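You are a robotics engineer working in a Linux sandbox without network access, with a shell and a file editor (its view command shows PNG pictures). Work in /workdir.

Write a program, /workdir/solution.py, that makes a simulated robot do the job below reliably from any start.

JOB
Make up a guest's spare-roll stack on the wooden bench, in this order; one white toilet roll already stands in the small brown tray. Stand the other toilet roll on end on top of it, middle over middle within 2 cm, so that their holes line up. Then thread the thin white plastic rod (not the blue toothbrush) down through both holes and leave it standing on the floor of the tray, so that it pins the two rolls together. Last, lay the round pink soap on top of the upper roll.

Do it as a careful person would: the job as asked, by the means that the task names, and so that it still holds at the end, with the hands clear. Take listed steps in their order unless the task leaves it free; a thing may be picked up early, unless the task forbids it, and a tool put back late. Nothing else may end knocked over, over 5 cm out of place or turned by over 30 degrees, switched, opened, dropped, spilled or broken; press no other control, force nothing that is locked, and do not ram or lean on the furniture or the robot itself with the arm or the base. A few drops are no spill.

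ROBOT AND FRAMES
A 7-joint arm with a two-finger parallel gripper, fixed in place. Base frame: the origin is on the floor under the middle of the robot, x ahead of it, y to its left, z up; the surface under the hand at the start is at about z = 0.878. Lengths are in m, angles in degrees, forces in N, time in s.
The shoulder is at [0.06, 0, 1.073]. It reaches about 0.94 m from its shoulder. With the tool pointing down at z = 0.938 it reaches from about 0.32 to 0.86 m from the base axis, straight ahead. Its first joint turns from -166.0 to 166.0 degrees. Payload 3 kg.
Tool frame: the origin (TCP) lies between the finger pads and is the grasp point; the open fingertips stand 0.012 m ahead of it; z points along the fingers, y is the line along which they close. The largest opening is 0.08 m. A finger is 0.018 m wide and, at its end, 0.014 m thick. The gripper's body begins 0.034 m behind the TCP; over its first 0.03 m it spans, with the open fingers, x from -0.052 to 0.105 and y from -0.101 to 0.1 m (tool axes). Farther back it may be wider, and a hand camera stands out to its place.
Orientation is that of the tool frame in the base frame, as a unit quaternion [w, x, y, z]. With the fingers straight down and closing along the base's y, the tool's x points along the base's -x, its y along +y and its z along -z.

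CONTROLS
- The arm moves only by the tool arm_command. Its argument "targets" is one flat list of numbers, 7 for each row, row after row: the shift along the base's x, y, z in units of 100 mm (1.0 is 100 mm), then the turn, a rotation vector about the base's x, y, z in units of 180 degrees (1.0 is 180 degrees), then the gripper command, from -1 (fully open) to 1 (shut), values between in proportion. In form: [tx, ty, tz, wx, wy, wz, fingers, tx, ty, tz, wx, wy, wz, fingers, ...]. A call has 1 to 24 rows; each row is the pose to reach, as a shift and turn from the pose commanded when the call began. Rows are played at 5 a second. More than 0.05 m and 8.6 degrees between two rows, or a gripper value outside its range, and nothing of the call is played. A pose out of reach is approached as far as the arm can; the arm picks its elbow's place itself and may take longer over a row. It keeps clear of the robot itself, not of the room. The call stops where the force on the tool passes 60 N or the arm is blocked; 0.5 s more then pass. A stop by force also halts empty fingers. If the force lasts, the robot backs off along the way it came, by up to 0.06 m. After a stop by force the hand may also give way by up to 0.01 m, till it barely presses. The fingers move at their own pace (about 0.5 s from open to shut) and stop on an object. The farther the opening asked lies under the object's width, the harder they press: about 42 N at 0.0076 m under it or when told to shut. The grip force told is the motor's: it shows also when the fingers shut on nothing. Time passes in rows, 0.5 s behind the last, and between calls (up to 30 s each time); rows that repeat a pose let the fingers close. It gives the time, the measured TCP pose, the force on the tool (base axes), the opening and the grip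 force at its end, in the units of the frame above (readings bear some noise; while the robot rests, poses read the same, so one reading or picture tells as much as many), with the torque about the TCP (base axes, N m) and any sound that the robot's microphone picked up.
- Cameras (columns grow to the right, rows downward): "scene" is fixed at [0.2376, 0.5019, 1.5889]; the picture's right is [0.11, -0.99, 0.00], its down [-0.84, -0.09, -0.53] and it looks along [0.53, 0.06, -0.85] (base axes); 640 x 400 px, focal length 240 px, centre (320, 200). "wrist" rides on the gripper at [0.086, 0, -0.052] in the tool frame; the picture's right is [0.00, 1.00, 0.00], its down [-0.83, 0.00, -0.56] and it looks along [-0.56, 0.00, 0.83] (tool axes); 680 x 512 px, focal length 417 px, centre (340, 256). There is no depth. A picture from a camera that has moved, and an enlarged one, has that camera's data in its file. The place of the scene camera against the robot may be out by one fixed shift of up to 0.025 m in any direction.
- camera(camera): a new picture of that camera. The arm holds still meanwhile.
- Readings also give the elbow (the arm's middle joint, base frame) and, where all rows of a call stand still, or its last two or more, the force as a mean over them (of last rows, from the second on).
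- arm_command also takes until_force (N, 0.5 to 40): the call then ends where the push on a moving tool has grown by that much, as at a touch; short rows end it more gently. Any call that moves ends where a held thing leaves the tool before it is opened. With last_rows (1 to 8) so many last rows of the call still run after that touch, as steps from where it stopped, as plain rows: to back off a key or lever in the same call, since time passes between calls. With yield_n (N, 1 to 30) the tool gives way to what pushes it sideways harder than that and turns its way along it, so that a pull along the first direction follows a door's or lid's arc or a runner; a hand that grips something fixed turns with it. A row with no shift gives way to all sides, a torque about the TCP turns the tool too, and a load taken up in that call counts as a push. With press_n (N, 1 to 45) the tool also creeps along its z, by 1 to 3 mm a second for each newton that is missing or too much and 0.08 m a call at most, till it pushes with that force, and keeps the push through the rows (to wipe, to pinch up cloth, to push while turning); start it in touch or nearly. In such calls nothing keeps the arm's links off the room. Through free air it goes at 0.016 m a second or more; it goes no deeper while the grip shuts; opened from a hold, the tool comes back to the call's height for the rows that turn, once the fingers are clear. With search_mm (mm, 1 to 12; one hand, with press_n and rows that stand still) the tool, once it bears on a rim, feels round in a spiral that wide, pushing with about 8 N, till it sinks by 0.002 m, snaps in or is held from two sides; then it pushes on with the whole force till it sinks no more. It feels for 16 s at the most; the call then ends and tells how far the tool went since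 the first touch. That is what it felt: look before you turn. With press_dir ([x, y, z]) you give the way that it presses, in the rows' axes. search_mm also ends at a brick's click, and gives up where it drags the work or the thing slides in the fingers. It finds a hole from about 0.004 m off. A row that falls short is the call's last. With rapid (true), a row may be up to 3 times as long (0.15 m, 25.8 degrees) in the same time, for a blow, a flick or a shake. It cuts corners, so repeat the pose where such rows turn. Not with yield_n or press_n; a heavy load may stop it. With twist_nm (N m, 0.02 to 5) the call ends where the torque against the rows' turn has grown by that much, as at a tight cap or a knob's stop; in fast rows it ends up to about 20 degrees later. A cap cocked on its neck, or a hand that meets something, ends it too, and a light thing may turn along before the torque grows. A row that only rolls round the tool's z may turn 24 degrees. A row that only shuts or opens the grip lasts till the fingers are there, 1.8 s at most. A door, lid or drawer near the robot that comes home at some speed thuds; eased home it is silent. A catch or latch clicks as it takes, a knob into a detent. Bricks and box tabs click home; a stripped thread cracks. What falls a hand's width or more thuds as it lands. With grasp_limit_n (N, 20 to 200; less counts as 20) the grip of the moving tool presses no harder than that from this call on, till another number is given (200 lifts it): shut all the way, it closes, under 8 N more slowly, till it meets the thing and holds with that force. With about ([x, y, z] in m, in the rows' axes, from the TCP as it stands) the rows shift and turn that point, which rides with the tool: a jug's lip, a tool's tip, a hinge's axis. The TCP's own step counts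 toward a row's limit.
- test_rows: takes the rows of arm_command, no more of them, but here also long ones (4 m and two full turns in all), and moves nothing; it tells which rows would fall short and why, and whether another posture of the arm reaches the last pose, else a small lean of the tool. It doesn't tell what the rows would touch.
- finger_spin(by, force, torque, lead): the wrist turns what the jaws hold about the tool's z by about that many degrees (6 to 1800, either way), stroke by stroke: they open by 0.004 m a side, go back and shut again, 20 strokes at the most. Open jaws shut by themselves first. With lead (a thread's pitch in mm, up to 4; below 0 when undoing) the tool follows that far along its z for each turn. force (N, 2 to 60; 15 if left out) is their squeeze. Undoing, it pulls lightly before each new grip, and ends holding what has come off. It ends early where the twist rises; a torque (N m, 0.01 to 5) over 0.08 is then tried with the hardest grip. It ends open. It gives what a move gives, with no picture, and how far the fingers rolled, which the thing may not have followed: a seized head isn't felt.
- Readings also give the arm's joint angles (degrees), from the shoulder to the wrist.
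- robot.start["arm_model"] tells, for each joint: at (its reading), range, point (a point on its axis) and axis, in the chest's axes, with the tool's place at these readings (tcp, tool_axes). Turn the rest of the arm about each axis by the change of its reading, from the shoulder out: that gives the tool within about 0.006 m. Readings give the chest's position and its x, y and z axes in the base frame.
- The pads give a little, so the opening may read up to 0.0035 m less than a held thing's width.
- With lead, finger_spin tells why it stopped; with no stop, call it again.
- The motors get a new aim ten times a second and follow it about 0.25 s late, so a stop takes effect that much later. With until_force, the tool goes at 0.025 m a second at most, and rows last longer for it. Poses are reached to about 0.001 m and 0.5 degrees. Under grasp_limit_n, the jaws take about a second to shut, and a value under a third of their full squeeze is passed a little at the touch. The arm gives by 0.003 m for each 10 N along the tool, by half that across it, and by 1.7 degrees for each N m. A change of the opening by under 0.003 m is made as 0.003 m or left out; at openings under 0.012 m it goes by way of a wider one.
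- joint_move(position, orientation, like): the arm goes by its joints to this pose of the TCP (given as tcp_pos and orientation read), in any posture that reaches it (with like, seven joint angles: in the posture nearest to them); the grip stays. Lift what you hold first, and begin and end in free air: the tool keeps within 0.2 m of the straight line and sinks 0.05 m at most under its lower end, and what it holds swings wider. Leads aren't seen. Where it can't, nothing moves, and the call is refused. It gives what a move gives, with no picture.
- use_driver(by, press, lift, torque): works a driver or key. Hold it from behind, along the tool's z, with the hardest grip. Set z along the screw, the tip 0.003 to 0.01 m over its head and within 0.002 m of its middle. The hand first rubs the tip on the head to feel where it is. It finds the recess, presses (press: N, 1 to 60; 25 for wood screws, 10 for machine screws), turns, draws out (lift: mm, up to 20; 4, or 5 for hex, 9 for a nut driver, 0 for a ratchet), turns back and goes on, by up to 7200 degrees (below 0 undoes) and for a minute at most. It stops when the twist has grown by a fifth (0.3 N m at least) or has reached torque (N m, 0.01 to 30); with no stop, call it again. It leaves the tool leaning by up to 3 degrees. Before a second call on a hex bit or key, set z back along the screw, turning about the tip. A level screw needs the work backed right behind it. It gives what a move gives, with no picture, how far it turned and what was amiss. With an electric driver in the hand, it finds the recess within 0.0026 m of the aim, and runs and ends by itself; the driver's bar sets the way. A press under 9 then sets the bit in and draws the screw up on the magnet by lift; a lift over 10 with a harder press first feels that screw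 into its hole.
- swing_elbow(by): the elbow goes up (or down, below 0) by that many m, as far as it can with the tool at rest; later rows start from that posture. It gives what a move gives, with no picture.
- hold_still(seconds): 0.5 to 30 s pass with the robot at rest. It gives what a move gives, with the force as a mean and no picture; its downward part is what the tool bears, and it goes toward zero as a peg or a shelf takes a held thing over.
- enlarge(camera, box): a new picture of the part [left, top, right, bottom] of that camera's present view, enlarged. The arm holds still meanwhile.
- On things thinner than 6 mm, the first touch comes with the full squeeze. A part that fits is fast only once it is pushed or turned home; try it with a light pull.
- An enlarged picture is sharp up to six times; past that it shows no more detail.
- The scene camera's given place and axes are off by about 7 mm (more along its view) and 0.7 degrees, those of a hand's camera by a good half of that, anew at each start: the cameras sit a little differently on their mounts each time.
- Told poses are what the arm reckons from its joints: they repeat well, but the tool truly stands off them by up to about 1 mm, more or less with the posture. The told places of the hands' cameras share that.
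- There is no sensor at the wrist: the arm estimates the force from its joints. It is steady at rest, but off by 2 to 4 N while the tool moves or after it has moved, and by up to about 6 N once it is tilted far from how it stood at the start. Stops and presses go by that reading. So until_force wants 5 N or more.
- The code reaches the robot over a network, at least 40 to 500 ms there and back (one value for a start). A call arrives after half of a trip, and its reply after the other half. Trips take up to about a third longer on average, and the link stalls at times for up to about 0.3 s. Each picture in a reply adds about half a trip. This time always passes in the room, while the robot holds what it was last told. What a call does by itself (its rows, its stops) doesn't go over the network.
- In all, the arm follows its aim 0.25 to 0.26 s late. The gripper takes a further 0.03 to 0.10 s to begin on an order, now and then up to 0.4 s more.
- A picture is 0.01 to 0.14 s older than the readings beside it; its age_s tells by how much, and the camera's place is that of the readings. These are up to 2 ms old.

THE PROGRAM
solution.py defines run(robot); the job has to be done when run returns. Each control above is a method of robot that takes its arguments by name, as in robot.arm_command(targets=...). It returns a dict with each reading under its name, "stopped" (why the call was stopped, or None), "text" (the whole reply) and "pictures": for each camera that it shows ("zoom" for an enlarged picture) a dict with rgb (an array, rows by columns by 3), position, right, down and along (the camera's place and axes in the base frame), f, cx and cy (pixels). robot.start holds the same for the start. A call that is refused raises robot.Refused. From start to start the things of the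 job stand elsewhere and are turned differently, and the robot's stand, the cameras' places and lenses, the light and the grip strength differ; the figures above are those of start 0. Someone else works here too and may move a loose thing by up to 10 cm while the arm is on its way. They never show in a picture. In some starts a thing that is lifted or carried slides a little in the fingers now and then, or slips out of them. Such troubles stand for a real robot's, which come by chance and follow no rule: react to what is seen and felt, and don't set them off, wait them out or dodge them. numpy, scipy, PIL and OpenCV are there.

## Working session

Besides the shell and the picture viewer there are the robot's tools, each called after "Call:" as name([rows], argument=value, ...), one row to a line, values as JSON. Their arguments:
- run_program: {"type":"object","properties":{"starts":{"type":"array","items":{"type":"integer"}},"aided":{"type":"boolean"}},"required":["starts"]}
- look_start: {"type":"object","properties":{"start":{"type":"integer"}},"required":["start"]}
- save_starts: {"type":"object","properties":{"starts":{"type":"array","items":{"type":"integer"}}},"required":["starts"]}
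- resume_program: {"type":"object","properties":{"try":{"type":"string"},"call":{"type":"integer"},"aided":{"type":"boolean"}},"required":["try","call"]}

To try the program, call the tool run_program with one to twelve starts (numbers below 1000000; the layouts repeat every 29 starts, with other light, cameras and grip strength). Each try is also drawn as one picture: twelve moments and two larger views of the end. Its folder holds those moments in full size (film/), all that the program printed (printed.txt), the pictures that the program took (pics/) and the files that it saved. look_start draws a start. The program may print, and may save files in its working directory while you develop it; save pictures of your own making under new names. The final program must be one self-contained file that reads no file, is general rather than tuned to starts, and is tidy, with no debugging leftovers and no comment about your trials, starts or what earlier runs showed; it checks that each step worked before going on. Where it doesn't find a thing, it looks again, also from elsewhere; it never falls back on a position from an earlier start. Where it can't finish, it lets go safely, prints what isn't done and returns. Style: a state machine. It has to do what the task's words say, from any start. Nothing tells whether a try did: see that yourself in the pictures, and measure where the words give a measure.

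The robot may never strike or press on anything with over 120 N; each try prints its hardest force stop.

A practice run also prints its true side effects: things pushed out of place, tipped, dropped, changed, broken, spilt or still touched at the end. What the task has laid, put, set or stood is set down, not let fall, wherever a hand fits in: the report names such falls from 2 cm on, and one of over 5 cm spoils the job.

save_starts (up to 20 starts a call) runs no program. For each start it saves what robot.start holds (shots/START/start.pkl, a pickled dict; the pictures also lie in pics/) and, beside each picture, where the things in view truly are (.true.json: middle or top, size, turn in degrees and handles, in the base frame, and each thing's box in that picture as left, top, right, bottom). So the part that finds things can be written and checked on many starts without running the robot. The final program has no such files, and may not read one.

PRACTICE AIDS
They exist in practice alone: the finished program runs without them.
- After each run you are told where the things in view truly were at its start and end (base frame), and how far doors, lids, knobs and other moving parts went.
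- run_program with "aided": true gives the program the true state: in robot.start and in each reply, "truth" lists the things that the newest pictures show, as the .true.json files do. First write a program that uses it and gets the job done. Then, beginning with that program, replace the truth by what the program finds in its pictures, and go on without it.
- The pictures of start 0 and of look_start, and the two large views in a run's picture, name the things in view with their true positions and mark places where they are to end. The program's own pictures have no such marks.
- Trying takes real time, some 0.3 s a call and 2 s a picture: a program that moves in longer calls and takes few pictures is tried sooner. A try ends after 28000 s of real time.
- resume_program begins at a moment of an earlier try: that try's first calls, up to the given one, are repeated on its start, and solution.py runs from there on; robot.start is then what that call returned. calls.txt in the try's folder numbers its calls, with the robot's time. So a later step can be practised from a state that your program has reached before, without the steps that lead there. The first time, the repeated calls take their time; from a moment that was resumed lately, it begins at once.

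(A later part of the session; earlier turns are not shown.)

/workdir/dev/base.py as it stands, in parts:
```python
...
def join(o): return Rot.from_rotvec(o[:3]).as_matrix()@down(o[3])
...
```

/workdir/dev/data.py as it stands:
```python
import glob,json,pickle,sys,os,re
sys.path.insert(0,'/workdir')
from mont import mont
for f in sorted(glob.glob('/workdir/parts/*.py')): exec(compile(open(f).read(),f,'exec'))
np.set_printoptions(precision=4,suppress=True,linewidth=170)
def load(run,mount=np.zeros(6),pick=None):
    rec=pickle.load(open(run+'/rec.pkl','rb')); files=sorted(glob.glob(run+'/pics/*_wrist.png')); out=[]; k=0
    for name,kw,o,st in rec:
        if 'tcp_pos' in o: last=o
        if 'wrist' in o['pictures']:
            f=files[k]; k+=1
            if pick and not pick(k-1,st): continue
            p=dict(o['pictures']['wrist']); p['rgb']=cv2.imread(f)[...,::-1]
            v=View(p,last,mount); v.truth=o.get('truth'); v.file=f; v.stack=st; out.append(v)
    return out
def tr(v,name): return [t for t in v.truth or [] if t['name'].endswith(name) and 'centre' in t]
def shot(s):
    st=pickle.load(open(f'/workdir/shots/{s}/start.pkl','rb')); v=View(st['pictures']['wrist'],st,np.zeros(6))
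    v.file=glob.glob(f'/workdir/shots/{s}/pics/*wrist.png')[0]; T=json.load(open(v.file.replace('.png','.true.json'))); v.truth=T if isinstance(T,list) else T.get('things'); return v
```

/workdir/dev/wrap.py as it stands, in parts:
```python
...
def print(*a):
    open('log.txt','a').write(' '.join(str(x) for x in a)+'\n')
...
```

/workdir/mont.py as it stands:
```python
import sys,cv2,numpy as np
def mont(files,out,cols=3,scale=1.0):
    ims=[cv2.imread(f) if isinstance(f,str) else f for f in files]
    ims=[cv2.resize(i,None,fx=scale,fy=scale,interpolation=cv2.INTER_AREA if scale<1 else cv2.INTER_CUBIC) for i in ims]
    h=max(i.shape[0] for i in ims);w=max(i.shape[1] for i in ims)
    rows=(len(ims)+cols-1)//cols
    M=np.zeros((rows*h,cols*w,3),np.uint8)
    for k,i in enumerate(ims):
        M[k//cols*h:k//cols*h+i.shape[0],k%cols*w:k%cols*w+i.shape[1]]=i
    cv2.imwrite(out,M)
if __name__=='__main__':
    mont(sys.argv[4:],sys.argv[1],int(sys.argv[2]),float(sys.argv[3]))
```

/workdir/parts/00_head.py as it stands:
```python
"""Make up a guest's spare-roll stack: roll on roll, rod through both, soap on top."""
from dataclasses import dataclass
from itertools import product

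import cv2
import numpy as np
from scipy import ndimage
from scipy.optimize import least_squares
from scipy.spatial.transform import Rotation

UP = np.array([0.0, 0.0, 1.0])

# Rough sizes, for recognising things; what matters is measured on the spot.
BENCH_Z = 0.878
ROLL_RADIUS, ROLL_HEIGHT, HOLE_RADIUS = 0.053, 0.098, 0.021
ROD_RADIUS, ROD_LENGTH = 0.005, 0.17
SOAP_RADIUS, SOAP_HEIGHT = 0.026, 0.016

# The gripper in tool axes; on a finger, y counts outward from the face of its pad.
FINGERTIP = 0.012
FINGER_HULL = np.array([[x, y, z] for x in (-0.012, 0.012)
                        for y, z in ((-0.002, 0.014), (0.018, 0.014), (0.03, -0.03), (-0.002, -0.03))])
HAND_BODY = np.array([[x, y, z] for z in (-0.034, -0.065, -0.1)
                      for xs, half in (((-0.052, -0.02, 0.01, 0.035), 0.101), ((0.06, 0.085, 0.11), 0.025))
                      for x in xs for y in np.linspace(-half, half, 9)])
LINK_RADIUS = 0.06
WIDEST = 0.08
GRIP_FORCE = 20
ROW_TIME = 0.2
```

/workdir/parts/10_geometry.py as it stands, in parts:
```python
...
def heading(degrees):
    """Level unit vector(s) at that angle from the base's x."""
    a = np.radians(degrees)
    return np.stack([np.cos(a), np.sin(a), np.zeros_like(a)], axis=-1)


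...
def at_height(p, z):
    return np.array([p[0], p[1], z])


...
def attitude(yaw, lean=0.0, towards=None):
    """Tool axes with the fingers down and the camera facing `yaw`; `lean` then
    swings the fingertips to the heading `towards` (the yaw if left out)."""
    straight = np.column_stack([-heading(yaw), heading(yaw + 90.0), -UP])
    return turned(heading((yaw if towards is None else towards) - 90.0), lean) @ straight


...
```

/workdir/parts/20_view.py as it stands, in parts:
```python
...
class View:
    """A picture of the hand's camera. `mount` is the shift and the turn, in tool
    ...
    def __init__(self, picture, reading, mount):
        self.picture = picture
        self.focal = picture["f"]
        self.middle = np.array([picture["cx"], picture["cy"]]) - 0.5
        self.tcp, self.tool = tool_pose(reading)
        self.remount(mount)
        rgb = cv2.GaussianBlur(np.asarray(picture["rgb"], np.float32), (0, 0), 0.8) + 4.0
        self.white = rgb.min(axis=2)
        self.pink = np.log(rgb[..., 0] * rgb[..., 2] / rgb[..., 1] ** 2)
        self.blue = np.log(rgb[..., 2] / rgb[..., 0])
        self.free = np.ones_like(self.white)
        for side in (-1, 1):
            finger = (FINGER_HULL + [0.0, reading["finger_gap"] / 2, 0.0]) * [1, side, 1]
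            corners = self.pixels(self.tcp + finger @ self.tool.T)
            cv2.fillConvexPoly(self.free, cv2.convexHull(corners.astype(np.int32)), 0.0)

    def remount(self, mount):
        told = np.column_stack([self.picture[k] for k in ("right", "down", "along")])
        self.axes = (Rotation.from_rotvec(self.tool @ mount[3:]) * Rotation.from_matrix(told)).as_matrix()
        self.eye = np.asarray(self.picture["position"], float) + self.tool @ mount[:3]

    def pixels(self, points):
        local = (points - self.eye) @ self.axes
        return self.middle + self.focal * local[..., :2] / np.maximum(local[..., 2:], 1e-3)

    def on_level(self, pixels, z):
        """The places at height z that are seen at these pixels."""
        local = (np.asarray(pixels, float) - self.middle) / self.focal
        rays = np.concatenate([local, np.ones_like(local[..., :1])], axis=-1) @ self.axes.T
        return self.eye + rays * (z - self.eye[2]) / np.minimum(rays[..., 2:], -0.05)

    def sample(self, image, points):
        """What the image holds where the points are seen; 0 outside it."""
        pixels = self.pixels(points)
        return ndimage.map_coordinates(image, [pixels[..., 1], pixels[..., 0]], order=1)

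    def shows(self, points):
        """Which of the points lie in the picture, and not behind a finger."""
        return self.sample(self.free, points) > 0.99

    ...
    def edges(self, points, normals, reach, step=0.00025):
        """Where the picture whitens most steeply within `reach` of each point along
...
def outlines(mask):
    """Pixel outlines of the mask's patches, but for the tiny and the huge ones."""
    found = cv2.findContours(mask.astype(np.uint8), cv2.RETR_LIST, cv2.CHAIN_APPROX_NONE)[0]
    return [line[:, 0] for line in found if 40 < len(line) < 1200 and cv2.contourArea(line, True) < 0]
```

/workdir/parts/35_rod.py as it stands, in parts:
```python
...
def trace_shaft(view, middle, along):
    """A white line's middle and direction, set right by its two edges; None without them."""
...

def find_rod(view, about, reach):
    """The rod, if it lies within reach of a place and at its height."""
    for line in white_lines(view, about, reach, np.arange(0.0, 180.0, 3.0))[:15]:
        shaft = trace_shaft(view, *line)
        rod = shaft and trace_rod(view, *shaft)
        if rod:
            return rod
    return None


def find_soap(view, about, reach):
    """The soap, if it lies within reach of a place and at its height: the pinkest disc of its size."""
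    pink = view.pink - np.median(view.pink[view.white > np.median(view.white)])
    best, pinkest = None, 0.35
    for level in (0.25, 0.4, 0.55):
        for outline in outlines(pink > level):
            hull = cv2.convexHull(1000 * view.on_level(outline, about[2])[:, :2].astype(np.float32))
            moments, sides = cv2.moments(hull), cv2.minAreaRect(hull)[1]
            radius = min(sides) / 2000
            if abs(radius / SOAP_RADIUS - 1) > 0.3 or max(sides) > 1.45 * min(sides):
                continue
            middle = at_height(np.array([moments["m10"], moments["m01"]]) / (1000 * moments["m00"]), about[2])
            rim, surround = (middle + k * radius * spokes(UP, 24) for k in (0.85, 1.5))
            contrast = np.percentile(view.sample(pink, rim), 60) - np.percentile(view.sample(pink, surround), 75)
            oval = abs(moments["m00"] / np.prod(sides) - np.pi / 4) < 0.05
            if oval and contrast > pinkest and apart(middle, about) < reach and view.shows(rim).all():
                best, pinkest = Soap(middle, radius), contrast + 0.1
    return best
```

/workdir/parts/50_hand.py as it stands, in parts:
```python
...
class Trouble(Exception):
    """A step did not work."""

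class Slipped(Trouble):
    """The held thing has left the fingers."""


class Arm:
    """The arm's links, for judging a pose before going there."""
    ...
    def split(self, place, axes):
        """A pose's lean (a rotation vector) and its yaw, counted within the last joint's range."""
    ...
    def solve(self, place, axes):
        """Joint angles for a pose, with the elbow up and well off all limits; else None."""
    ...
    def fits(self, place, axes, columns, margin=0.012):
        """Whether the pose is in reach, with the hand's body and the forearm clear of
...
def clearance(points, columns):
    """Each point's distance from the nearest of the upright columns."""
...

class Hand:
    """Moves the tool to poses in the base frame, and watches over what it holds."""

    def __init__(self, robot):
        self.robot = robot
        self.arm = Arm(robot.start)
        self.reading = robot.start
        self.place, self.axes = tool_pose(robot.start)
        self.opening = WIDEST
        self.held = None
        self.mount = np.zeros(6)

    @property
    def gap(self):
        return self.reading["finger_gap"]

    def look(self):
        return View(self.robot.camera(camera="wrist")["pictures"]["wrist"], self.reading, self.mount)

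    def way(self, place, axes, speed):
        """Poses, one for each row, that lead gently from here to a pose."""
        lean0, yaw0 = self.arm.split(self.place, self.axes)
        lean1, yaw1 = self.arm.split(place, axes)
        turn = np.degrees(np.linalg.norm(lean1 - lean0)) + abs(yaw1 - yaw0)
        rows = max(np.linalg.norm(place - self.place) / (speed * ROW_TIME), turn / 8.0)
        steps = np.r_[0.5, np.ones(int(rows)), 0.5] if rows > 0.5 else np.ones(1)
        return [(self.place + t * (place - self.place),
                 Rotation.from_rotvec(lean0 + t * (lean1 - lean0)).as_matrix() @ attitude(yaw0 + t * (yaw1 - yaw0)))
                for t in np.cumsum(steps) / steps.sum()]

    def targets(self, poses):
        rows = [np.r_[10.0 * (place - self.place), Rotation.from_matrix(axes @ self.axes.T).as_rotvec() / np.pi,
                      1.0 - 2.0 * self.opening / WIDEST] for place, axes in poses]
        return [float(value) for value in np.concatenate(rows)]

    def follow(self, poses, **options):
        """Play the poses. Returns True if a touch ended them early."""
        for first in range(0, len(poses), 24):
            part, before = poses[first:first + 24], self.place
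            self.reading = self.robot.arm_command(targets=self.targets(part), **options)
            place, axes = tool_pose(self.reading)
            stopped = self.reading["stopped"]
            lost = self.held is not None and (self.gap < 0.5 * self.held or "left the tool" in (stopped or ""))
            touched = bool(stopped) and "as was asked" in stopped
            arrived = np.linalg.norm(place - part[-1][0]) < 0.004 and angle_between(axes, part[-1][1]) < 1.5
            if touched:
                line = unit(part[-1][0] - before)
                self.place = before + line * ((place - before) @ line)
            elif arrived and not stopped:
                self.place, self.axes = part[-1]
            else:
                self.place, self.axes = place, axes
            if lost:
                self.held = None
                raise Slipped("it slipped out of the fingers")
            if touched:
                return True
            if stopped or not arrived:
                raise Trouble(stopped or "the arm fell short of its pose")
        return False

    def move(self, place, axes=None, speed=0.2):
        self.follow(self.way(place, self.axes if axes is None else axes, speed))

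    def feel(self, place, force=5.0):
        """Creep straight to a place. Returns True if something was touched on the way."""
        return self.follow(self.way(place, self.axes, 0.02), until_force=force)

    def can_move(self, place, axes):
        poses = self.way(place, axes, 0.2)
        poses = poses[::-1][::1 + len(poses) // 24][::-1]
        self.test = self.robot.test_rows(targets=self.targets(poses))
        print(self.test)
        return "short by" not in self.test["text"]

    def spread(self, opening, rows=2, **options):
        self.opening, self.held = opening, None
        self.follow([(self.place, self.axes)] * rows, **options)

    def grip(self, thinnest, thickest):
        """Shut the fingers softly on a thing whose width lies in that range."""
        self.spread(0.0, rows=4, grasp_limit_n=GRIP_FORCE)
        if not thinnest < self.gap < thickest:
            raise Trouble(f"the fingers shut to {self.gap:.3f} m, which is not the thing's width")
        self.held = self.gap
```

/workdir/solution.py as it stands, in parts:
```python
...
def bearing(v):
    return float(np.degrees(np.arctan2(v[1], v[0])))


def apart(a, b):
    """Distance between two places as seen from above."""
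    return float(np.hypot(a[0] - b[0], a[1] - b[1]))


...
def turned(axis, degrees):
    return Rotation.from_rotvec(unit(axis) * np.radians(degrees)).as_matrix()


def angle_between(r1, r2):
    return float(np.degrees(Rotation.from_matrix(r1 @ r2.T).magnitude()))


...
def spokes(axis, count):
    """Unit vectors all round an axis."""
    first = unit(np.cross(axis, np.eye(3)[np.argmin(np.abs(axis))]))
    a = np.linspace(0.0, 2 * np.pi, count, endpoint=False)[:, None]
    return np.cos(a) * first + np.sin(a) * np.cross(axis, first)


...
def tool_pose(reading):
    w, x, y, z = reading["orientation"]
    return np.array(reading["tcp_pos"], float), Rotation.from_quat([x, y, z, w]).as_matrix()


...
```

```bash
cd /workdir; cat > dev/f7.py <<'EOF'
exec(open('dev/data.py').read())
st=pickle.load(open('shots/0/start.pkl','rb')); arm=Arm(st); S=at_height(arm.shoulder,0); print(arm.low,arm.high)
az=65; CAM=np.array([0.0853,0,-0.052])
for phi in (15,25):
  for r in (0.5,0.56,0.62,0.68,0.72,0.76):
    top=S+heading(az)*r+UP*1.085; cols=[(top,0.053),(top-UP*0.2,9)]; o=''
    for h in (40,50,60,70,80,90,100):
        ok=[arm.fits(top-heading(az+h)*d+UP*z,attitude(az+h,90-phi),cols) for d,z in ((0.1,0.005),(0.135,0.02),(0.135,0.08))]
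        o+=' %d:%s'%(h,''.join('+' if k else '-' for k in ok))
    o+=' ins '+' '.join('%d:'%y+''.join('+' if arm.fits(top+UP*z,attitude(az+y,phi),cols) else '-' for z in (0.2,0.1,0.012)) for y in (0,30,70))
    o+=' over '+' '.join('%d:'%y+''.join('+' if arm.fits(top+UP*0.2-attitude(az+y,l)@CAM,attitude(az+y,l),cols) else '-' for l in (-20,-34)) for y in (70,100,130,160,180))
    print(phi,r,o)
EOF
python3 dev/f7.py; python3 - <<'EOF'
import pickle,numpy as np
F=[];A=[]
for s in range(40):
    st=pickle.load(open(f'/workdir/shots/{s}/start.pkl','rb')); F.append(round(st['pictures']['wrist']['f'])); p=st['tcp_pos']; A.append((round(np.degrees(np.arctan2(p[1],p[0]-.06))),round(np.hypot(p[1],p[0]-.06),2),round(p[2],2)))
print(min(F),max(F)); print(sorted([(a,float(b),c) for a,b,c in A[:29]]))
EOF
```

```text
[-164.  -99. -164.    6. -164.  -33. -209.] [164.  99. 164. 174. 164. 179. 119.]
15 0.5  40:+++ 50:+++ 60:+++ 70:+++ 80:+++ 90:+++ 100:+++ ins 0:+++ 30:+++ 70:+++ over 70:++ 100:++ 130:++ 160:++ 180:++
15 0.56  40:+++ 50:+++ 60:+++ 70:+++ 80:+++ 90:+++ 100:+++ ins 0:+++ 30:+++ 70:+++ over 70:++ 100:++ 130:++ 160:++ 180:++
15 0.62  40:+++ 50:+++ 60:+++ 70:+++ 80:+++ 90:+++ 100:++- ins 0:+++ 30:+++ 70:+++ over 70:++ 100:++ 130:++ 160:++ 180:++
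15 0.68  40:+++ 50:+++ 60:+++ 70:+++ 80:+++ 90:+++ 100:--- ins 0:+++ 30:+++ 70:+++ over 70:-- 100:++ 130:++ 160:++ 180:++
15 0.72  40:+++ 50:+++ 60:+++ 70:+++ 80:+++ 90:--- 100:--- ins 0:+++ 30:-++ 70:-++ over 70:-- 100:++ 130:++ 160:++ 180:++
15 0.76  40:+++ 50:+++ 60:+++ 70:+++ 80:++- 90:--- 100:--- ins 0:-++ 30:-++ 70:--+ over 70:-- 100:-- 130:++ 160:++ 180:++
25 0.5  40:+++ 50:+++ 60:+++ 70:+++ 80:+++ 90:+++ 100:+++ ins 0:+++ 30:+++ 70:+++ over 70:++ 100:++ 130:++ 160:++ 180:++
25 0.56  40:+++ 50:+++ 60:+++ 70:+++ 80:+++ 90:+++ 100:+++ ins 0:+++ 30:+++ 70:+++ over 70:++ 100:++ 130:++ 160:++ 180:++
25 0.62  40:+++ 50:+++ 60:+++ 70:+++ 80:+++ 90:+++ 100:++- ins 0:+++ 30:+++ 70:+++ over 70:++ 100:++ 130:++ 160:++ 180:++
25 0.68  40:+++ 50:+++ 60:+++ 70:+++ 80:+++ 90:+++ 100:--- ins 0:+++ 30:+++ 70:+++ over 70:-- 100:++ 130:++ 160:++ 180:++
25 0.72  40:+++ 50:+++ 60:+++ 70:+++ 80:+++ 90:--- 100:--- ins 0:+++ 30:+++ 70:-++ over 70:-- 100:++ 130:++ 160:++ 180:++
25 0.76  40:+++ 50:+++ 60:+++ 70:+++ 80:++- 90:--- 100:--- ins 0:+++ 30:-++ 70:--+ over 70:-- 100:-- 130:++ 160:++ 180:++
417 417
[(6, 0.44, 1.23), (13, 0.41, 1.29), (23, 0.39, 1.21), (24, 0.48, 1.21), (29, 0.42, 1.28), (34, 0.43, 1.19), (36, 0.48, 1.28), (38, 0.44, 1.3), (39, 0.45, 1.2), (40, 0.37, 1.29), (41, 0.46, 1.22), (42, 0.41, 1.21), (54, 0.45, 1.22), (55, 0.52, 1.28), (66, 0.4, 1.22), (67, 0.39, 1.26), (78, 0.47, 1.27), (80, 0.4, 1.21), (84, 0.41, 1.27), (88, 0.42, 1.2), (92, 0.52, 1.22), (93, 0.47, 1.19), (96, 0.49, 1.22), (107, 0.42, 1.27), (107, 0.44, 1.24), (108, 0.42, 1.28), (109, 0.5, 1.19), (111, 0.44, 1.24), (115, 0.51, 1.24)]
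```

```bash
cd /workdir; python3 - <<'EOF'
s=open('parts/00_head.py').read()
s=s.replace("SOAP_RADIUS, SOAP_HEIGHT = 0.026, 0.016\n","SOAP_RADIUS, SOAP_HEIGHT = 0.026, 0.016\nTRAY_FLOOR = 0.0035\n")
s=s.replace("ROW_TIME = 0.2\n","ROW_TIME = 0.2\n\n# Degrees between the fingers and the rod held by its butt: leaning, the arm reaches higher.\nROD_SLANT = 20.0\n")
open('parts/00_head.py','w').write(s)

s=open('parts/20_view.py').read()
s=s.replace("        self.white = rgb.min(axis=2)\n","        self.white, self.bright = rgb.min(axis=2), rgb.max(axis=2)\n")
open('parts/20_view.py','w').write(s)

s=open('parts/50_hand.py').read()
i=s.index('class Hand:')
s=s[:i]+'''class Hand:
    """Moves the tool to poses in the base frame, and watches over what it holds."""

    def __init__(self, robot):
        self.robot = robot
        self.arm = Arm(robot.start)
        self.note(robot.start)
        self.eye = self.in_tool(np.array(robot.start["pictures"]["wrist"]["position"]))
        self.mount = np.zeros(6)
        self.opening, self.shut = WIDEST, False
        self.held_width, self.trail = None, []

    def note(self, reading):
        self.reading, self.gap = reading, reading["finger_gap"]
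        self.place, self.axes = tool_pose(reading)

    def in_tool(self, point):
        return (point - self.place) @ self.axes

    def look(self):
        return View(self.robot.camera(camera="wrist")["pictures"]["wrist"], self.reading, self.mount)

    def way(self, place, axes, speed=0.2, pivot=np.zeros(3)):
        """Poses, one for each row, that lead gently to a pose; the pivot (tool axes) goes straight."""
        lean0, yaw0 = self.arm.split(self.place, self.axes)
        lean1, yaw1 = self.arm.split(place, axes)
        start, end = self.place + self.axes @ pivot, place + axes @ pivot
        turn = np.degrees(np.linalg.norm(lean1 - lean0)) + abs(yaw1 - yaw0)
        rows = max(np.linalg.norm(end - start) / (speed * ROW_TIME), turn / 8.0)
        steps = np.r_[0.5, np.ones(int(rows)), 0.5] if rows > 0.5 else np.ones(1)
        poses = []
        for t in np.cumsum(steps) / steps.sum():
            between = Rotation.from_rotvec(lean0 + t * (lean1 - lean0)).as_matrix() @ attitude(yaw0 + t * (yaw1 - yaw0))
            poses.append((start + t * (end - start) - between @ pivot, between))
        return poses

    def targets(self, poses):
        fingers = 1.0 if self.shut else 1.0 - 2.0 * self.opening / WIDEST
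        rows = [np.r_[10.0 * (place - self.place), Rotation.from_matrix(axes @ self.axes.T).as_rotvec() / np.pi, fingers]
                for place, axes in poses]
        return [float(value) for value in np.concatenate(rows)]

    def follow(self, poses, **options):
        """Play the poses. Returns True if a touch ended them early."""
        for first in range(0, len(poses), 24):
            part = poses[first:first + 24]
            self.note(self.robot.arm_command(targets=self.targets(part), **options))
            stopped = self.reading["stopped"] or ""
            misses = [np.linalg.norm(place - self.place) + 0.002 * angle_between(axes, self.axes) for place, axes in part]
            self.trail += part[:np.argmin(misses) + 1]
            if self.held_width and (self.gap < 0.5 * self.held_width or "left the tool" in stopped):
                self.held_width = None
                raise Trouble("it slipped out of the fingers")
            if "as was asked" in stopped:
                return True
            if stopped or misses[-1] > 0.007:
                raise Trouble(stopped or "the arm fell short of its pose")
        return False

    def move(self, place, axes=None, **manner):
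        self.follow(self.way(place, self.axes if axes is None else axes, **manner))

    def feel(self, place, force=6.0):
        """Creep straight to a place. Returns True if something was touched on the way."""
        return self.follow(self.way(place, self.axes, 0.02), until_force=force)

    def square_up(self, place, axes):
        """Go to a pose in free air, and into the posture that `Arm` reckons with."""
        x, y, z, w = Rotation.from_matrix(axes).as_quat().tolist()
        try:
            self.note(self.robot.joint_move(position=place.tolist(), orientation=[w, x, y, z],
                                            like=self.arm.solve(place, axes).tolist()))
        except self.robot.Refused:
            self.move(place)
            self.move(place, axes)

    def grip(self, thinnest, thickest):
        """Shut the fingers softly on a thing whose width lies in that range."""
        self.shut = True
        self.follow([(self.place, self.axes)] * 4, grasp_limit_n=GRIP_FORCE)
        if not thinnest < self.gap < thickest:
            raise Trouble(f"the fingers shut to {self.gap:.3f} m, which is not its width")
        self.held_width, self.trail = self.gap, [(self.place, self.axes)]

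    def release(self):
        self.shut, self.held_width = False, None
        self.follow([(self.place, self.axes)] * 3)

    def put_back(self):
        """Carry the held thing back the way it came, and let it go."""
        try:
            if self.held_width:
                self.follow(self.trail[::-1])
        finally:
            self.release()
'''
s=s.replace('''

class Slipped(Trouble):
    """The held thing has left the fingers."""
''','')
open('parts/50_hand.py','w').write(s)
EOF
cat > parts/30_rolls.py <<'EOF'


# ---------------------------------------------------------------- seeing the rolls

@dataclass
class Roll:
    """A roll on end: the middle of its top face, its hole's radius, and the
    (view, pixels of the hole's rim) in which it was seen."""
    middle: np.ndarray
    hole: float
    sighting: tuple


def fit_circle(points):
    """Middle, radius and each point's miss, for points on a level plane."""
    centre = points.mean(axis=0)
    flat = (points - centre)[:, :2]
    x, y, c = np.linalg.lstsq(np.c_[2 * flat, np.ones(len(flat))], (flat ** 2).sum(axis=1), rcond=None)[0]
    radius = np.sqrt(c + x * x + y * y)
    return centre + [x, y, 0.0], radius, np.abs(np.linalg.norm(flat - [x, y], axis=1) - radius)


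def trace_roll(view, top):
    """The roll whose top lies within a centimetre or so of `top`, by its hole's rim; else None."""
    around, radius = spokes(UP, 48), HOLE_RADIUS
    for reach in (0.012, 0.006, 0.003):
        rim, rise = view.edges(top + radius * around, around, reach)
        rim = rim[rise > max(0.3 * np.percentile(rise, 80), 4.0)]
        for _ in range(3):
            if len(rim) < 20:
                return None
            top, radius, misses = fit_circle(rim)
            rim = rim[misses < max(2.5 * np.median(misses), 0.0007)]
        if abs(radius / HOLE_RADIUS - 1) > 0.25:
            return None
    return Roll(top, radius, (view, view.pixels(rim))) if misses.mean() < 0.0007 else None


def standing_rolls(view, z):
    """The rolls on end with their tops near height z: dark round holes in bright, even rings."""
    around, rolls = spokes(UP, 24), []
    for level in (85, 60, 115, 40, 150, 25):
        for outline in outlines(view.white < level):
            top, radius, misses = fit_circle(view.on_level(outline, z))
            if misses.mean() > 0.05 * radius or abs(radius / HOLE_RADIUS - 1) > 0.22:
                continue
            ring = top + np.concatenate([0.029 * around, 0.044 * around])
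            paper = view.sample(view.white, ring[view.shows(ring)])
            if len(paper) < 30 or any(apart(top, roll.middle) < ROLL_RADIUS for roll in rolls):
                continue
            dim, bright = np.percentile(paper, [10, 90])
            if dim > 0.6 * bright and view.sample(view.white, top + 0.013 * around).mean() < 0.5 * dim:
                rolls += filter(None, [trace_roll(view, top)])
    return rolls


def in_tray(view, roll):
    """Whether the ground at the roll's foot is much darker than the bench round about."""
    foot = roll.middle - (ROLL_HEIGHT - 0.005) * UP
    near_side = heading(bearing(view.eye - foot) + np.linspace(-80.0, 80.0, 33))
    close, wide = foot + 0.064 * near_side, foot + 0.125 * spokes(UP, 48)
    close, wide = close[view.shows(close)], wide[view.shows(wide)]
    if min(len(close), len(wide)) < 24:
        return False
    return np.median(view.sample(view.bright, close)) < 0.58 * np.median(view.sample(view.bright, wide))


def triangulate(rolls, with_mount=False):
    """One roll from several sightings of it, or None if they disagree. `with_mount`
    also lets the camera's mount vary, and the result is then (roll, mount)."""
    def misses(x):
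        rows = [x[4:] / 0.002]
        for view, rim in (roll.sighting for roll in rolls):
            if with_mount:
                view.remount(x[4:])
            rows.append(1000 * (np.linalg.norm(view.on_level(rim, x[2]) - x[:3], axis=1) - x[3]))
        return np.concatenate(rows)

    fit = least_squares(misses, np.r_[rolls[-1].middle, HOLE_RADIUS, np.zeros(6 * with_mount)], x_scale=0.001)
    if fit.fun.std() > 0.7 or abs(fit.x[3] / HOLE_RADIUS - 1) > 0.12:
        raise Trouble("the views of the roll disagree")
    return Roll(fit.x[:3], fit.x[3], rolls[-1].sighting), fit.x[4:]


def rod_in_hole(view, roll):
    """Whether the rod's pale butt shows in the dark of the hole, seen from straight above."""
    around = spokes(UP, 48)
    inside = roll.middle + np.multiply.outer(np.linspace(0.0, 0.8 * roll.hole, 12), around)
    values = view.sample(cv2.medianBlur(view.white, 5), inside)
    paper = np.median(view.sample(view.white, roll.middle + 0.035 * around))
    return 0.3 * paper < values.max() < 0.9 * paper
EOF
cat > parts/60_job.py <<'EOF'


# ---------------------------------------------------------------- the job

class Job:
    """What is known of the things on the bench, and one method for each state."""

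    def __init__(self, robot):
        self.hand = Hand(robot)
        self.arm = self.hand.arm
        self.bench = BENCH_Z
        self.lower = self.upper = self.rod = self.soap = None

    # ---- getting about

    @property
    def ceiling(self):
        """A height at which the hand passes over the finished stack."""
        return self.bench + 2 * ROLL_HEIGHT + 0.065

    def columns(self):
        rolls = [(roll.middle, ROLL_RADIUS) for roll in (self.lower, self.upper) if roll]
        return rolls + [(self.bench * UP, np.inf)]

    def first_fitting(self, poses, margin=0.012):
        """The first pose to which the hand can come straight down, or None."""
        for place, axes in poses:
            if all(self.arm.fits(at_height(place, z), axes, self.columns(), margin) for z in (place[2], self.ceiling)):
                return place, axes
        return None

    def rise(self):
        if self.hand.place[2] < self.ceiling - 0.005:
            self.hand.move(at_height(self.hand.place, self.ceiling))

    def travel(self, place, axes):
        """Go to a pose; over the top of the rolls, if they are in the direct way."""
        hull = np.vstack([HAND_BODY, [[0.0, y, FINGERTIP] for y in (-0.055, 0.0, 0.055)]])
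        swept = np.vstack([p + hull @ r.T for p, r in self.hand.way(place, axes)])
        if clearance(swept, self.columns()).min() < 0.025:
            self.rise()
            self.hand.move(at_height(place, max(place[2], self.ceiling)), axes)
        self.hand.move(place, axes)

    def look_from(self, place, axes):
        self.travel(place, axes)
        return self.hand.look()

    def look_down_on_stack(self):
        eye = self.lower.middle + (ROLL_HEIGHT + 0.2) * UP
        axes = attitude(self.arm.azimuth(eye) + 130.0, -30.0)
        return self.look_from(eye - axes @ self.hand.eye, axes)

    def lookouts(self, near):
        """Poses high over the bench that show all of it between them, the nearest first."""
        azimuths = sorted(range(15, 100, 20), key=lambda azimuth: abs(azimuth - self.arm.azimuth(near)))
        return [(at_height(self.arm.shoulder + reach * heading(azimuth), self.bench + 0.36), attitude(azimuth))
                for reach, azimuth in product((0.44, 0.62), azimuths)]

    def search(self, find, grasp, height, last):
        """Scan the bench for a thing, and make sure of it from above where it would be taken."""
        self.hand.opening = WIDEST
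        for lookout in self.lookouts((last or self.lower).middle):
            view = self.look_from(*lookout)
            thing = find(view, view.on_level(view.middle, self.bench + height), 0.3)
            pose = thing and grasp(thing)
            if pose:
                place, axes = pose
                view = self.look_from(at_height(place + 0.05 * axes[:, 0], self.ceiling), axes)
                again = find(view, thing.middle, 0.13)
                if again and apart(again.middle, thing.middle) < 0.02 and grasp(again):
                    return again
        raise Trouble("it is nowhere in sight where the hand could take it")

    def touch_bench(self, place):
        """Feel down to the bench with the fingertips, and come just clear of it again."""
        self.hand.move(at_height(place, self.bench + FINGERTIP + 0.025))
        touched = self.hand.feel(at_height(place, self.bench + FINGERTIP - 0.01))
        if not touched or self.hand.place[2] > self.bench + FINGERTIP + 0.009:
            raise Trouble("the fingers did not come down on the bench")
        level = self.hand.place[2] - FINGERTIP
        self.hand.move(self.hand.place + 0.0015 * UP)
        return level

    # ---- the tray's roll

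    def get_ready(self):
        self.hand.square_up(*self.lookouts(self.hand.place)[0])

    def find_tray_roll(self):
        for lookout in self.lookouts(self.hand.place):
            view = self.look_from(*lookout)
            for roll in standing_rolls(view, self.bench + TRAY_FLOOR + ROLL_HEIGHT):
                if in_tray(view, roll):
                    self.lower = roll
                    return
        raise Trouble("no roll is seen standing in a tray")

    def measure_tray_roll(self):
        """Seen from all sides, its hole also tells how the camera sits on the hand."""
        seen = [self.lower]
        azimuth = self.arm.azimuth(self.lower.middle)
        for yaw, lean, distance in ((0.0, 26.0, 0.11), (-70.0, 0.0, 0.08), (70.0, 20.0, 0.08)):
            axes, top = attitude(azimuth + yaw, lean, azimuth), seen[-1].middle
            view = self.look_from(top - distance * axes[:, 2], axes)
            close = [roll for roll in standing_rolls(view, top[2]) if apart(roll.middle, top) < 0.04]
            if not close:
                raise Trouble("the roll is not where it was seen")
            seen.append(close[0])
        self.lower, self.hand.mount = triangulate(seen, with_mount=True)
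        self.bench = self.lower.middle[2] - ROLL_HEIGHT - TRAY_FLOOR

    # ---- the spare roll

    def spare_roll_in(self, view, about, reach):
        for roll in standing_rolls(view, about[2]):
            if apart(roll.middle, about) < reach and apart(roll.middle, self.lower.middle) > 1.5 * ROLL_RADIUS:
                return roll
        return None

    def roll_grasp(self, roll):
        """By its wall, one finger in the hole; on the side towards the tray, if that goes."""
        azimuth = self.arm.azimuth(roll.middle)
        inner = 1 if self.arm.azimuth(self.lower.middle) > azimuth + 3.0 else -1
        wall = (HOLE_RADIUS + ROLL_RADIUS) / 2
        return self.first_fitting(
            ((roll.middle + wall * heading(azimuth + yaw + 90 * side) - (0.018 - lean / 4000) * UP,
              attitude(azimuth + yaw, lean))
             for lean, yaw, side in product((0, 8, 16, 24), (0, -25, 25), (inner, -inner))), margin=0.003)

    def see_roll(self, roll, view):
        """A roll as this view shows it, which has to be about where it was."""
        seen = trace_roll(view, roll.middle)
        if not seen:
            raise Trouble("the roll is not where it was seen")
        return seen

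    def find_roll(self):
        last, self.upper = self.upper, None
        self.upper = self.search(self.spare_roll_in, self.roll_grasp, ROLL_HEIGHT, last)

    def take_roll(self):
        hand = self.hand
        place, axes = self.roll_grasp(self.upper)
        near = self.see_roll(self.upper, self.look_from(place + 0.06 * UP, axes))
        self.upper, _ = triangulate([self.upper.sighting and self.upper, near])
        place, axes = self.roll_grasp(self.upper)
        hand.move(place + 0.04 * UP, axes)
        if apart(self.see_roll(self.upper, hand.look()).middle, self.upper.middle) > 0.003:
            raise Trouble("the roll has moved")
        hand.opening = 0.055
        hand.release()
        if hand.feel(place, 7.0):
            raise Trouble("a finger met the roll's top")
        hand.grip(0.022, 0.042)

    def stack_roll(self):
        hand = self.hand
        foot = hand.in_tool(self.upper.middle - ROLL_HEIGHT * UP)
        axes = turned(UP, self.arm.azimuth(self.lower.middle) - self.arm.azimuth(self.upper.middle)) @ hand.axes
        beside = self.lower.middle - axes @ foot + 0.125 * np.sign(foot[1]) * axes[:, 1] + 0.03 * UP
        hand.move(hand.place + 0.02 * UP, speed=0.05)
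        hand.move(at_height(hand.place, beside[2]), speed=0.12)
        hand.move(beside, axes, speed=0.15)
        self.lower = self.see_roll(self.lower, hand.look())
        seat = self.lower.middle - axes @ foot
        hand.move(seat + 0.022 * UP, speed=0.15)
        if not hand.feel(seat - 0.015 * UP, 5.0):
            raise Trouble("the roll did not come to bear on the lower one")
        hand.release()
        hand.move(hand.place + 0.06 * UP, speed=0.1)

    def check_stack(self):
        top = self.lower.middle + ROLL_HEIGHT * UP
        axes, seen = attitude(self.arm.azimuth(top)), []
        self.hand.opening = WIDEST
        for height in (0.16, 0.06):
            view = self.look_from(top + height * UP, axes)
            close = [roll for roll in standing_rolls(view, top[2]) if apart(roll.middle, top) < ROLL_RADIUS]
            if not close:
                raise Trouble("no roll stands on the lower one")
            seen.append(close[0])
        self.upper, _ = triangulate(seen)
        if apart(self.upper.middle, top) > 0.008:
            return "take_roll"
        return None

    # ---- the rod

    def rod_grasp(self, rod):
        """Across its middle, with the camera over its butt if that goes."""
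        yaw = bearing(rod.along)
        return self.first_fitting(
            (rod.middle + shift * rod.along + (FINGERTIP - ROD_RADIUS) * UP, attitude(yaw + flip, lean))
            for shift, lean, flip in product((0.0, 0.02, -0.02), (0, 12, -12, 24, -24), (0, 180)))

    def find_rod(self):
        self.rod = self.search(find_rod, self.rod_grasp, ROD_RADIUS, self.rod)

    def take_rod(self):
        hand, rod = self.hand, self.rod
        place, axes = self.rod_grasp(rod)
        hand.opening = 0.03
        shaft = trace_shaft(self.look_from(place + 0.035 * UP, axes), rod.middle, rod.along)
        if not shaft or apart(shaft[0], rod.middle) > 0.004 or shaft[1] @ rod.along < 0.997:
            raise Trouble("the rod is not where it was seen")
        level = self.touch_bench(place + shaft[0] - rod.middle)
        self.rod = Rod(at_height(shaft[0], level + ROD_RADIUS), rod.along, rod.length)
        hand.grip(0.005, 0.013)

    def rest_rod(self):
        """Lay it across the stack with its butt sticking out, where it can be taken end on."""
        hand, top = self.hand, self.upper.middle
        along = heading(self.arm.azimuth(top) + 80.0)
        axes = turned(UP, bearing(along) - bearing(self.rod.along)) @ hand.axes
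        place = top - 0.015 * along + (ROD_RADIUS + 0.0005) * UP - axes @ hand.in_tool(self.rod.middle)
        hand.move(hand.place + 0.035 * UP, speed=0.06)
        self.travel(hand.place, axes)
        self.travel(place + 0.045 * UP, axes)
        hand.move(place + 0.01 * UP, speed=0.1)
        hand.feel(place, 5.0)
        hand.release()
        self.rise()

    def regrip_rod(self):
        hand, rod = self.hand, self.rod
        axes = attitude(bearing(rod.along), 90.0 - ROD_SLANT)
        place = rod.butt + 0.002 * rod.along + 0.001 * UP
        hand.opening = 0.03
        hand.move(place - 0.035 * rod.along + 0.07 * UP, axes)
        hand.move(place - 0.03 * rod.along)
        if hand.feel(place, 8.0):
            raise Trouble("the fingers met something on their way to the rod's butt")
        hand.grip(0.005, 0.013)

    def thread_rod(self):
        hand, top = self.hand, self.upper.middle
        azimuth, slant = self.arm.azimuth(top), ROD_SLANT
        length = np.linalg.norm(hand.in_tool(self.rod.butt + self.rod.length * self.rod.along))
        hand.move(hand.place + 0.03 * UP, speed=0.06)
        for _ in range(4):
            axes = attitude(azimuth, slant)
            hand.move(top + (length + 0.012) * UP, axes, pivot=-length * UP @ axes)
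            view = hand.look()
            edge, rise = view.edges(top[None], heading(azimuth), HOLE_RADIUS + 0.005)
            tip = view.on_level(view.pixels(edge[0]), top[2] + 0.012)
            miss = (tip - top) @ heading(azimuth) + ROD_RADIUS if rise[0] > 15.0 else -HOLE_RADIUS
            print('tip miss', miss, rise)
            if abs(miss) < 0.004:
                break
            slant -= np.degrees(miss / length)
        else:
            raise Trouble("the rod's tip is not seen over the hole")
        hand.feel(top + 0.014 * UP)
        if hand.place[2] > top[2] + 0.02:
            raise Trouble("the rod met something on its way down")
        hand.opening = 0.02
        hand.release()
        self.rise()

    def check_rod(self):
        self.hand.opening = WIDEST
        view = self.look_down_on_stack()
        self.upper = self.see_roll(self.upper, view)
        rod = find_rod(view, self.upper.middle + ROD_RADIUS * UP, 0.13)
        if rod:
            self.rod = rod
            return "regrip_rod"
        return None if rod_in_hole(view, self.upper) else "find_rod"

    # ---- the soap

    def soap_grasp(self, soap):
        """Across its middle; near the stack, with the hand's flat side towards that."""
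        yaw = self.arm.azimuth(soap.middle)
        if apart(soap.middle, self.upper.middle) < 0.22:
            yaw = bearing(self.upper.middle - soap.middle)
        place = soap.middle + (FINGERTIP - SOAP_HEIGHT / 2) * UP
        return self.first_fitting((place, attitude(yaw + turn, lean))
                                  for lean, turn in product((0, 12, 20, -20), (0, -25, 25, -50, 50, -90, 90, 180)))

    def find_soap(self):
        self.soap = self.search(find_soap, self.soap_grasp, SOAP_HEIGHT / 2, self.soap)

    def take_soap(self):
        place, axes = self.soap_grasp(self.soap)
        soap = find_soap(self.look_from(place + 0.04 * UP, axes), self.soap.middle, 0.006)
        if not soap:
            raise Trouble("the soap is not where it was seen")
        level = self.touch_bench(place)
        self.soap.middle[2] = level + SOAP_HEIGHT / 2
        self.hand.grip(1.6 * soap.radius, 2.3 * soap.radius)

    def lay_soap(self):
        hand = self.hand
        held = hand.in_tool(self.soap.middle)
        seat = self.upper.middle + SOAP_HEIGHT / 2 * UP
        turns = (turned(UP, turn) @ hand.axes for turn in (0, -30, 30, -60, 60, -120, 120, 180))
        place, axes = self.first_fitting(((seat - axes @ held, axes) for axes in turns), margin=0.005)
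        hand.move(hand.place + 0.03 * UP, speed=0.06)
        self.travel(place + 0.045 * UP, axes)
        hand.move(place + 0.01 * UP, speed=0.1)
        hand.feel(place, 5.0)
        hand.release()
        self.rise()

    def check_soap(self):
        view = self.look_down_on_stack()
        if not find_soap(view, self.upper.middle + SOAP_HEIGHT / 2 * UP, 0.03):
            raise Trouble("the soap does not lie on the upper roll")


# state: (the next one, the one to fall back on after trouble)
STATES = {
    "get_ready": ("find_tray_roll", "find_tray_roll"),
    "find_tray_roll": ("measure_tray_roll", "find_tray_roll"),
    "measure_tray_roll": ("find_roll", "find_tray_roll"),
    "find_roll": ("take_roll", "find_roll"),
    "take_roll": ("stack_roll", "find_roll"),
    "stack_roll": ("check_stack", "check_stack"),
    "check_stack": ("find_rod", "find_roll"),
    "find_rod": ("take_rod", "check_rod"),
    "take_rod": ("rest_rod", "find_rod"),
    "rest_rod": ("check_rod", "check_rod"),
    "regrip_rod": ("thread_rod", "check_rod"),
    "thread_rod": ("check_rod", "check_rod"),
    "check_rod": ("find_soap", "check_stack"),
    "find_soap": ("take_soap", "find_soap"),
    "take_soap": ("lay_soap", "find_soap"),
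    "lay_soap": ("check_soap", "check_soap"),
    "check_soap": ("done", "find_soap"),
}


def run(robot):
    job, state, visits = Job(robot), "get_ready", Counter()
    while state != "done":
        visits[state] += 1
        if visits[state] > 5:
            print("Not done:", state)
            return
        onward, fallback = STATES[state]
        try:
            state = getattr(job, state)() or onward
        except (Trouble, robot.Refused) as trouble:
            print(f"{state}: {trouble}")
            state = fallback
            job.hand.put_back()
            job.rise()
    print("Done")
EOF
sed -i 's/^from dataclasses/from collections import Counter\nfrom dataclasses/' parts/00_head.py
cat > dev/wrap.py <<'EOF'


# ---- development wrapper
import pickle as _pk, builtins as _bi, traceback as _tb
def print(*a):
    open('log.txt','a').write(' '.join(str(x) for x in a)+'\n')
np.set_printoptions(precision=4,suppress=True,linewidth=170)
class _Spy:
    def __init__(s,r):
        s._r=r; s.start=r.start; s.Refused=r.Refused; s.rec=[]; s.last=r.start; s.truth=[]; s.state='start'; s.note('start',{},r.start)
    def note(s,name,kw,out):
        o={k:v for k,v in out.items() if k!='pictures'}
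        o['pictures']={c:{k:v for k,v in p.items() if k!='rgb'} for c,p in out.get('pictures',{}).items()}
        s.rec.append((name,kw,o,s.state))
        if 'tcp_pos' in out: s.last=out
        if out.get('truth'): s.truth=out['truth']
        for k in out:
            if k.startswith(('heard','out of reach','the ')) or (k.startswith('stopped ') and 'as was asked' not in str(out[k])): print('   !',out.get('time_s'),k,str(out[k])[:150])
    def __getattr__(s,name):
        def f(**kw):
            out=getattr(s._r,name)(**kw); s.note(name,kw,out); return out
        return f
def _wrap(name):
    f=getattr(Job,name)
    def g(job):
        SPY.state=name; SPY.job=job
        try: return f(job)
        finally:
            T=lambda n:[t for t in SPY.truth if t['name'].endswith(n) and 'centre' in t]
            o=''
            for key,n,dz in (('lower','roll',0.049),('upper','roll',0.049),('rod','rod',0),('soap','soap',0)):
                th=getattr(job,key)
                if th and T(n) and (n in name or (name.startswith('check') and n=='roll')):
                    t=min(T(n),key=lambda t:np.linalg.norm(th.middle-t['centre']-dz*UP)); o+=' %s%s/%d'%(key,((th.middle-t['centre']-dz*UP)*1000).round().astype(int),t['tilt'])
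            print('.',name,'#%d t=%.0f gap=%.1f'%(len(SPY.rec)-1,SPY.last['time_s'],1000*SPY.last['finger_gap']),o)
    setattr(Job,name,g)
for _n in STATES: _wrap(_n)
_run=run
def run(robot):
    global SPY
    SPY=_Spy(robot)
    try: _run(SPY)
    except Exception: print(_tb.format_exc()); _bi.print('CRASH')
    finally:
        _pk.dump(SPY.rec,open('rec.pkl','wb'))
        if 'job' in SPY.__dict__: np.save('mount.npy',SPY.job.hand.mount)
EOF
cat parts/*.py dev/wrap.py > solution.py; python3 -c "import solution"
cat > dev/f8.py <<'EOF'
exec(open('dev/data.py').read())
def ratio(view,roll):
    foot = roll.middle - (ROLL_HEIGHT - 0.005) * UP
    near_side = heading(bearing(view.eye - foot) + np.linspace(-80.0, 80.0, 33))
    close, wide = foot + 0.064 * near_side, foot + 0.125 * spokes(UP, 48)
    close, wide = close[view.shows(close)], wide[view.shows(wide)]
    if min(len(close), len(wide)) < 24: return np.nan
    return np.median(view.sample(view.bright, close))/np.median(view.sample(view.bright, wide))
A=[[],[]]
for v in [shot(k) for k in range(40)]+[v for run in glob.glob('runs/007*') for v in load(run,pick=lambda k,s:0<k<4)]:
    T=tr(v,'tray')
    for r in standing_rolls(v,0.98): A[int(bool(T) and min(apart(t['centre'],r.middle) for t in T)<0.05)].append(round(float(ratio(v,r)),2))
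print(np.sort(A[0])); print(np.sort(A[1]))
EOF
python3 dev/f8.py
```

```text
[0.22 0.24 0.26 0.3  0.34 0.35 0.35 0.36 0.37 0.42 0.42 0.42 0.44 0.44 0.66 0.67 0.68 0.69 0.69 0.7  0.71 0.72 0.73 0.73 0.73 0.75 0.75 0.76 0.78 0.78 0.79 0.8  0.82
 0.82 0.82 0.83  nan  nan  nan]
[0.24 0.26 0.28 0.29 0.3  0.3  0.3  0.3  0.34 0.35 0.35 0.35 0.37 0.38 0.38 0.38 0.39 0.39 0.39 0.4  0.42 0.42 0.44 0.45 0.47 0.49]
```

Call:
run_program(starts=[0,3], aided=true)

```text
start 0: the program ran to its end; ended at 243 s after 147 calls; force stops 0; side effects: none; picture: runs/008_start0/film.png
truly, at the start (base frame, m): toilet roll middle [0.235, 0.654, 0.927], turned -70.0 degrees; toilet roll middle [0.337, 0.495, 0.93], turned -138.0 degrees; stirring rod middle [0.501, 0.313, 0.882], turned -138.0 degrees; tag tray top [0.337, 0.495, 0.881], turned -138.0 degrees; guest soap middle [0.49, 0.172, 0.886], turned -63.0 degrees
truly, at the end (base frame, m): toilet roll middle [0.333, 0.498, 1.029], turned -84.0 degrees; toilet roll middle [0.337, 0.495, 0.93], turned -138.0 degrees; stirring rod middle [0.347, 0.487, 1.082], turned 53.0 degrees; guest soap middle [0.49, 0.172, 0.886], turned -63.0 degrees; tag tray middle [0.337, 0.495, 0.888], turned -138.0 degrees; silk wash bottle cap middle [0.791, 0.521, 1.039], turned -42.0 degrees; flannel middle [0.519, 0.731, 0.88], its own corners [[0.296, 0.742, 0.88], [0.5, 0.519, 0.88], [0.729, 0.719, 0.88], [0.525, 0.942, 0.88]], 100% lying open; silk wash bottle middle [0.791, 0.521, 0.961], turned -42.0 degrees
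truly, parts that move: kitchen scale tare button slides from 0 (shut) to 2 (open) mm: -0 at the start, -0 to -0 on the way, -0 at the end; top mending drawer slides from 0 (shut) to 578 (open) mm: 0 at the start, 0 to 0 on the way, 0 at the end

start 3: the program ran to its end; ended at 312 s after 151 calls; force stops 0; side effects: none; picture: runs/008_start3/film.png
truly, at the start (base frame, m): toilet roll middle [0.184, 0.8, 0.932], turned 33.0 degrees; toilet roll middle [0.311, 0.566, 0.936], turned -137.0 degrees; stirring rod middle [0.477, 0.385, 0.888], turned -137.0 degrees; tag tray top [0.311, 0.566, 0.887], turned -137.0 degrees; guest soap middle [0.397, 0.338, 0.891], turned 63.0 degrees
truly, at the end (base frame, m): toilet roll middle [0.312, 0.568, 1.034], turned 13.0 degrees; toilet roll middle [0.311, 0.566, 0.936], turned -137.0 degrees; stirring rod middle [0.325, 0.559, 1.088], turned 57.0 degrees; guest soap middle [0.397, 0.338, 0.891], turned 63.0 degrees; tag tray middle [0.311, 0.566, 0.894], turned -137.0 degrees; flannel middle [0.491, 0.804, 0.886], its own corners [[0.268, 0.813, 0.886], [0.475, 0.591, 0.886], [0.701, 0.794, 0.886], [0.495, 1.015, 0.886]], 100% lying open
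truly, parts that move: kitchen scale tare button slides from 0 (shut) to 2 (open) mm: -0 at the start, -0 to -0 on the way, -0 at the end
```

```bash
cd /workdir; head -22 runs/008_start0/log.txt; echo; head -24 runs/008_start3/log.txt;  python3 mont.py v/a.png 4 0.55 $(ls runs/008_start3/pics/*_wrist.png | sed -n 2,17p)
```

```text
. get_ready #1 t=2 gap=79.9 
. find_tray_roll #3 t=2 gap=79.9  lower[ 3 -1  1]/0
. measure_tray_roll #9 t=13 gap=79.9  lower[0 0 0]/0
. find_roll #13 t=18 gap=79.9  lower[0 0 0]/0 upper[ 0 -1  0]/0
. take_roll #20 t=28 gap=30.7  lower[0 0 0]/0 upper[-1  0 -2]/0
. stack_roll #28 t=40 gap=55.2  lower[0 0 0]/0 upper[-102  159   -5]/0
. check_stack #32 t=43 gap=79.9  lower[0 0 0]/0 upper[ 1  1 -2]/0
. find_rod #36 t=48 gap=79.9  rod[ 1 -2  1]/90
. take_rod #42 t=57 gap=8.9  rod[ 1 -2 -1]/90
. rest_rod #52 t=75 gap=29.8  rod[ 155 -177 -200]/90
. check_rod #54 t=78 gap=79.9  lower[0 0 0]/0 upper[ 0  0 -2]/0 rod[ 0  0 -1]/90
. regrip_rod #58 t=88 gap=9.1  rod[ 0  0 -1]/90
tip miss 0.019980282196232605 [66.6292]
tip miss 0.020306698058338082 [64.6619]
tip miss 0.0209664426494293 [63.891]
tip miss 0.022016304191495695 [56.6018]
. thread_rod #67 t=97 gap=9.1  rod[  1 -34 -98]/19
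thread_rod: the rod's tip is not seen over the hole
. check_rod #73 t=112 gap=79.9  lower[0 0 0]/0 upper[ 0  0 -2]/0 rod[ 0 -1 -1]/90
. regrip_rod #77 t=122 gap=9.1  rod[ 0 -1 -1]/90
tip miss 0.020653326510742833 [62.0142]
tip miss 0.020932411781432483 [63.4361]

. get_ready #1 t=3 gap=80.0 
. find_tray_roll #5 t=7 gap=80.0  lower[ 3  5 -5]/0
. measure_tray_roll #11 t=19 gap=80.0  lower[1 0 1]/0
. find_roll #15 t=27 gap=80.0  lower[1 0 1]/0 upper[0 0 2]/0
. take_roll #22 t=40 gap=31.6  lower[1 0 1]/0 upper[-3 -1  1]/1
. stack_roll #30 t=55 gap=54.6  lower[1 1 1]/0 upper[-127  233   -2]/0
. check_stack #34 t=59 gap=79.7  lower[1 1 1]/0 upper[1 0 1]/0
. find_rod #40 t=70 gap=79.7  rod[1 0 2]/90
. take_rod #46 t=82 gap=8.7  rod[ 0 -1  0]/90
. rest_rod #56 t=103 gap=29.8  rod[ 152 -173 -200]/90
. check_rod #58 t=107 gap=80.0  lower[1 1 1]/0 upper[-1  0  1]/0 rod[0 1 1]/90
. regrip_rod #62 t=120 gap=9.3  rod[0 1 1]/90
tip miss 0.018886209991908626 [69.5086]
tip miss 0.019508847561784864 [67.0159]
tip miss 0.019904599985039753 [64.4068]
tip miss 0.020368642463132674 [73.1441]
. thread_rod #71 t=132 gap=9.3  rod[  3 -34 -99]/21
thread_rod: the rod's tip is not seen over the hole
. check_rod #77 t=149 gap=80.0  lower[1 1 1]/0 upper[0 0 1]/0 rod[0 0 1]/90
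. regrip_rod #81 t=162 gap=9.3  rod[0 0 1]/90
tip miss 0.019248974875170254 [69.6272]
tip miss 0.019682342419665266 [69.2572]
tip miss 0.019755415044043 [71.6093]
tip miss 0.02048712548780899 [65.044]
```

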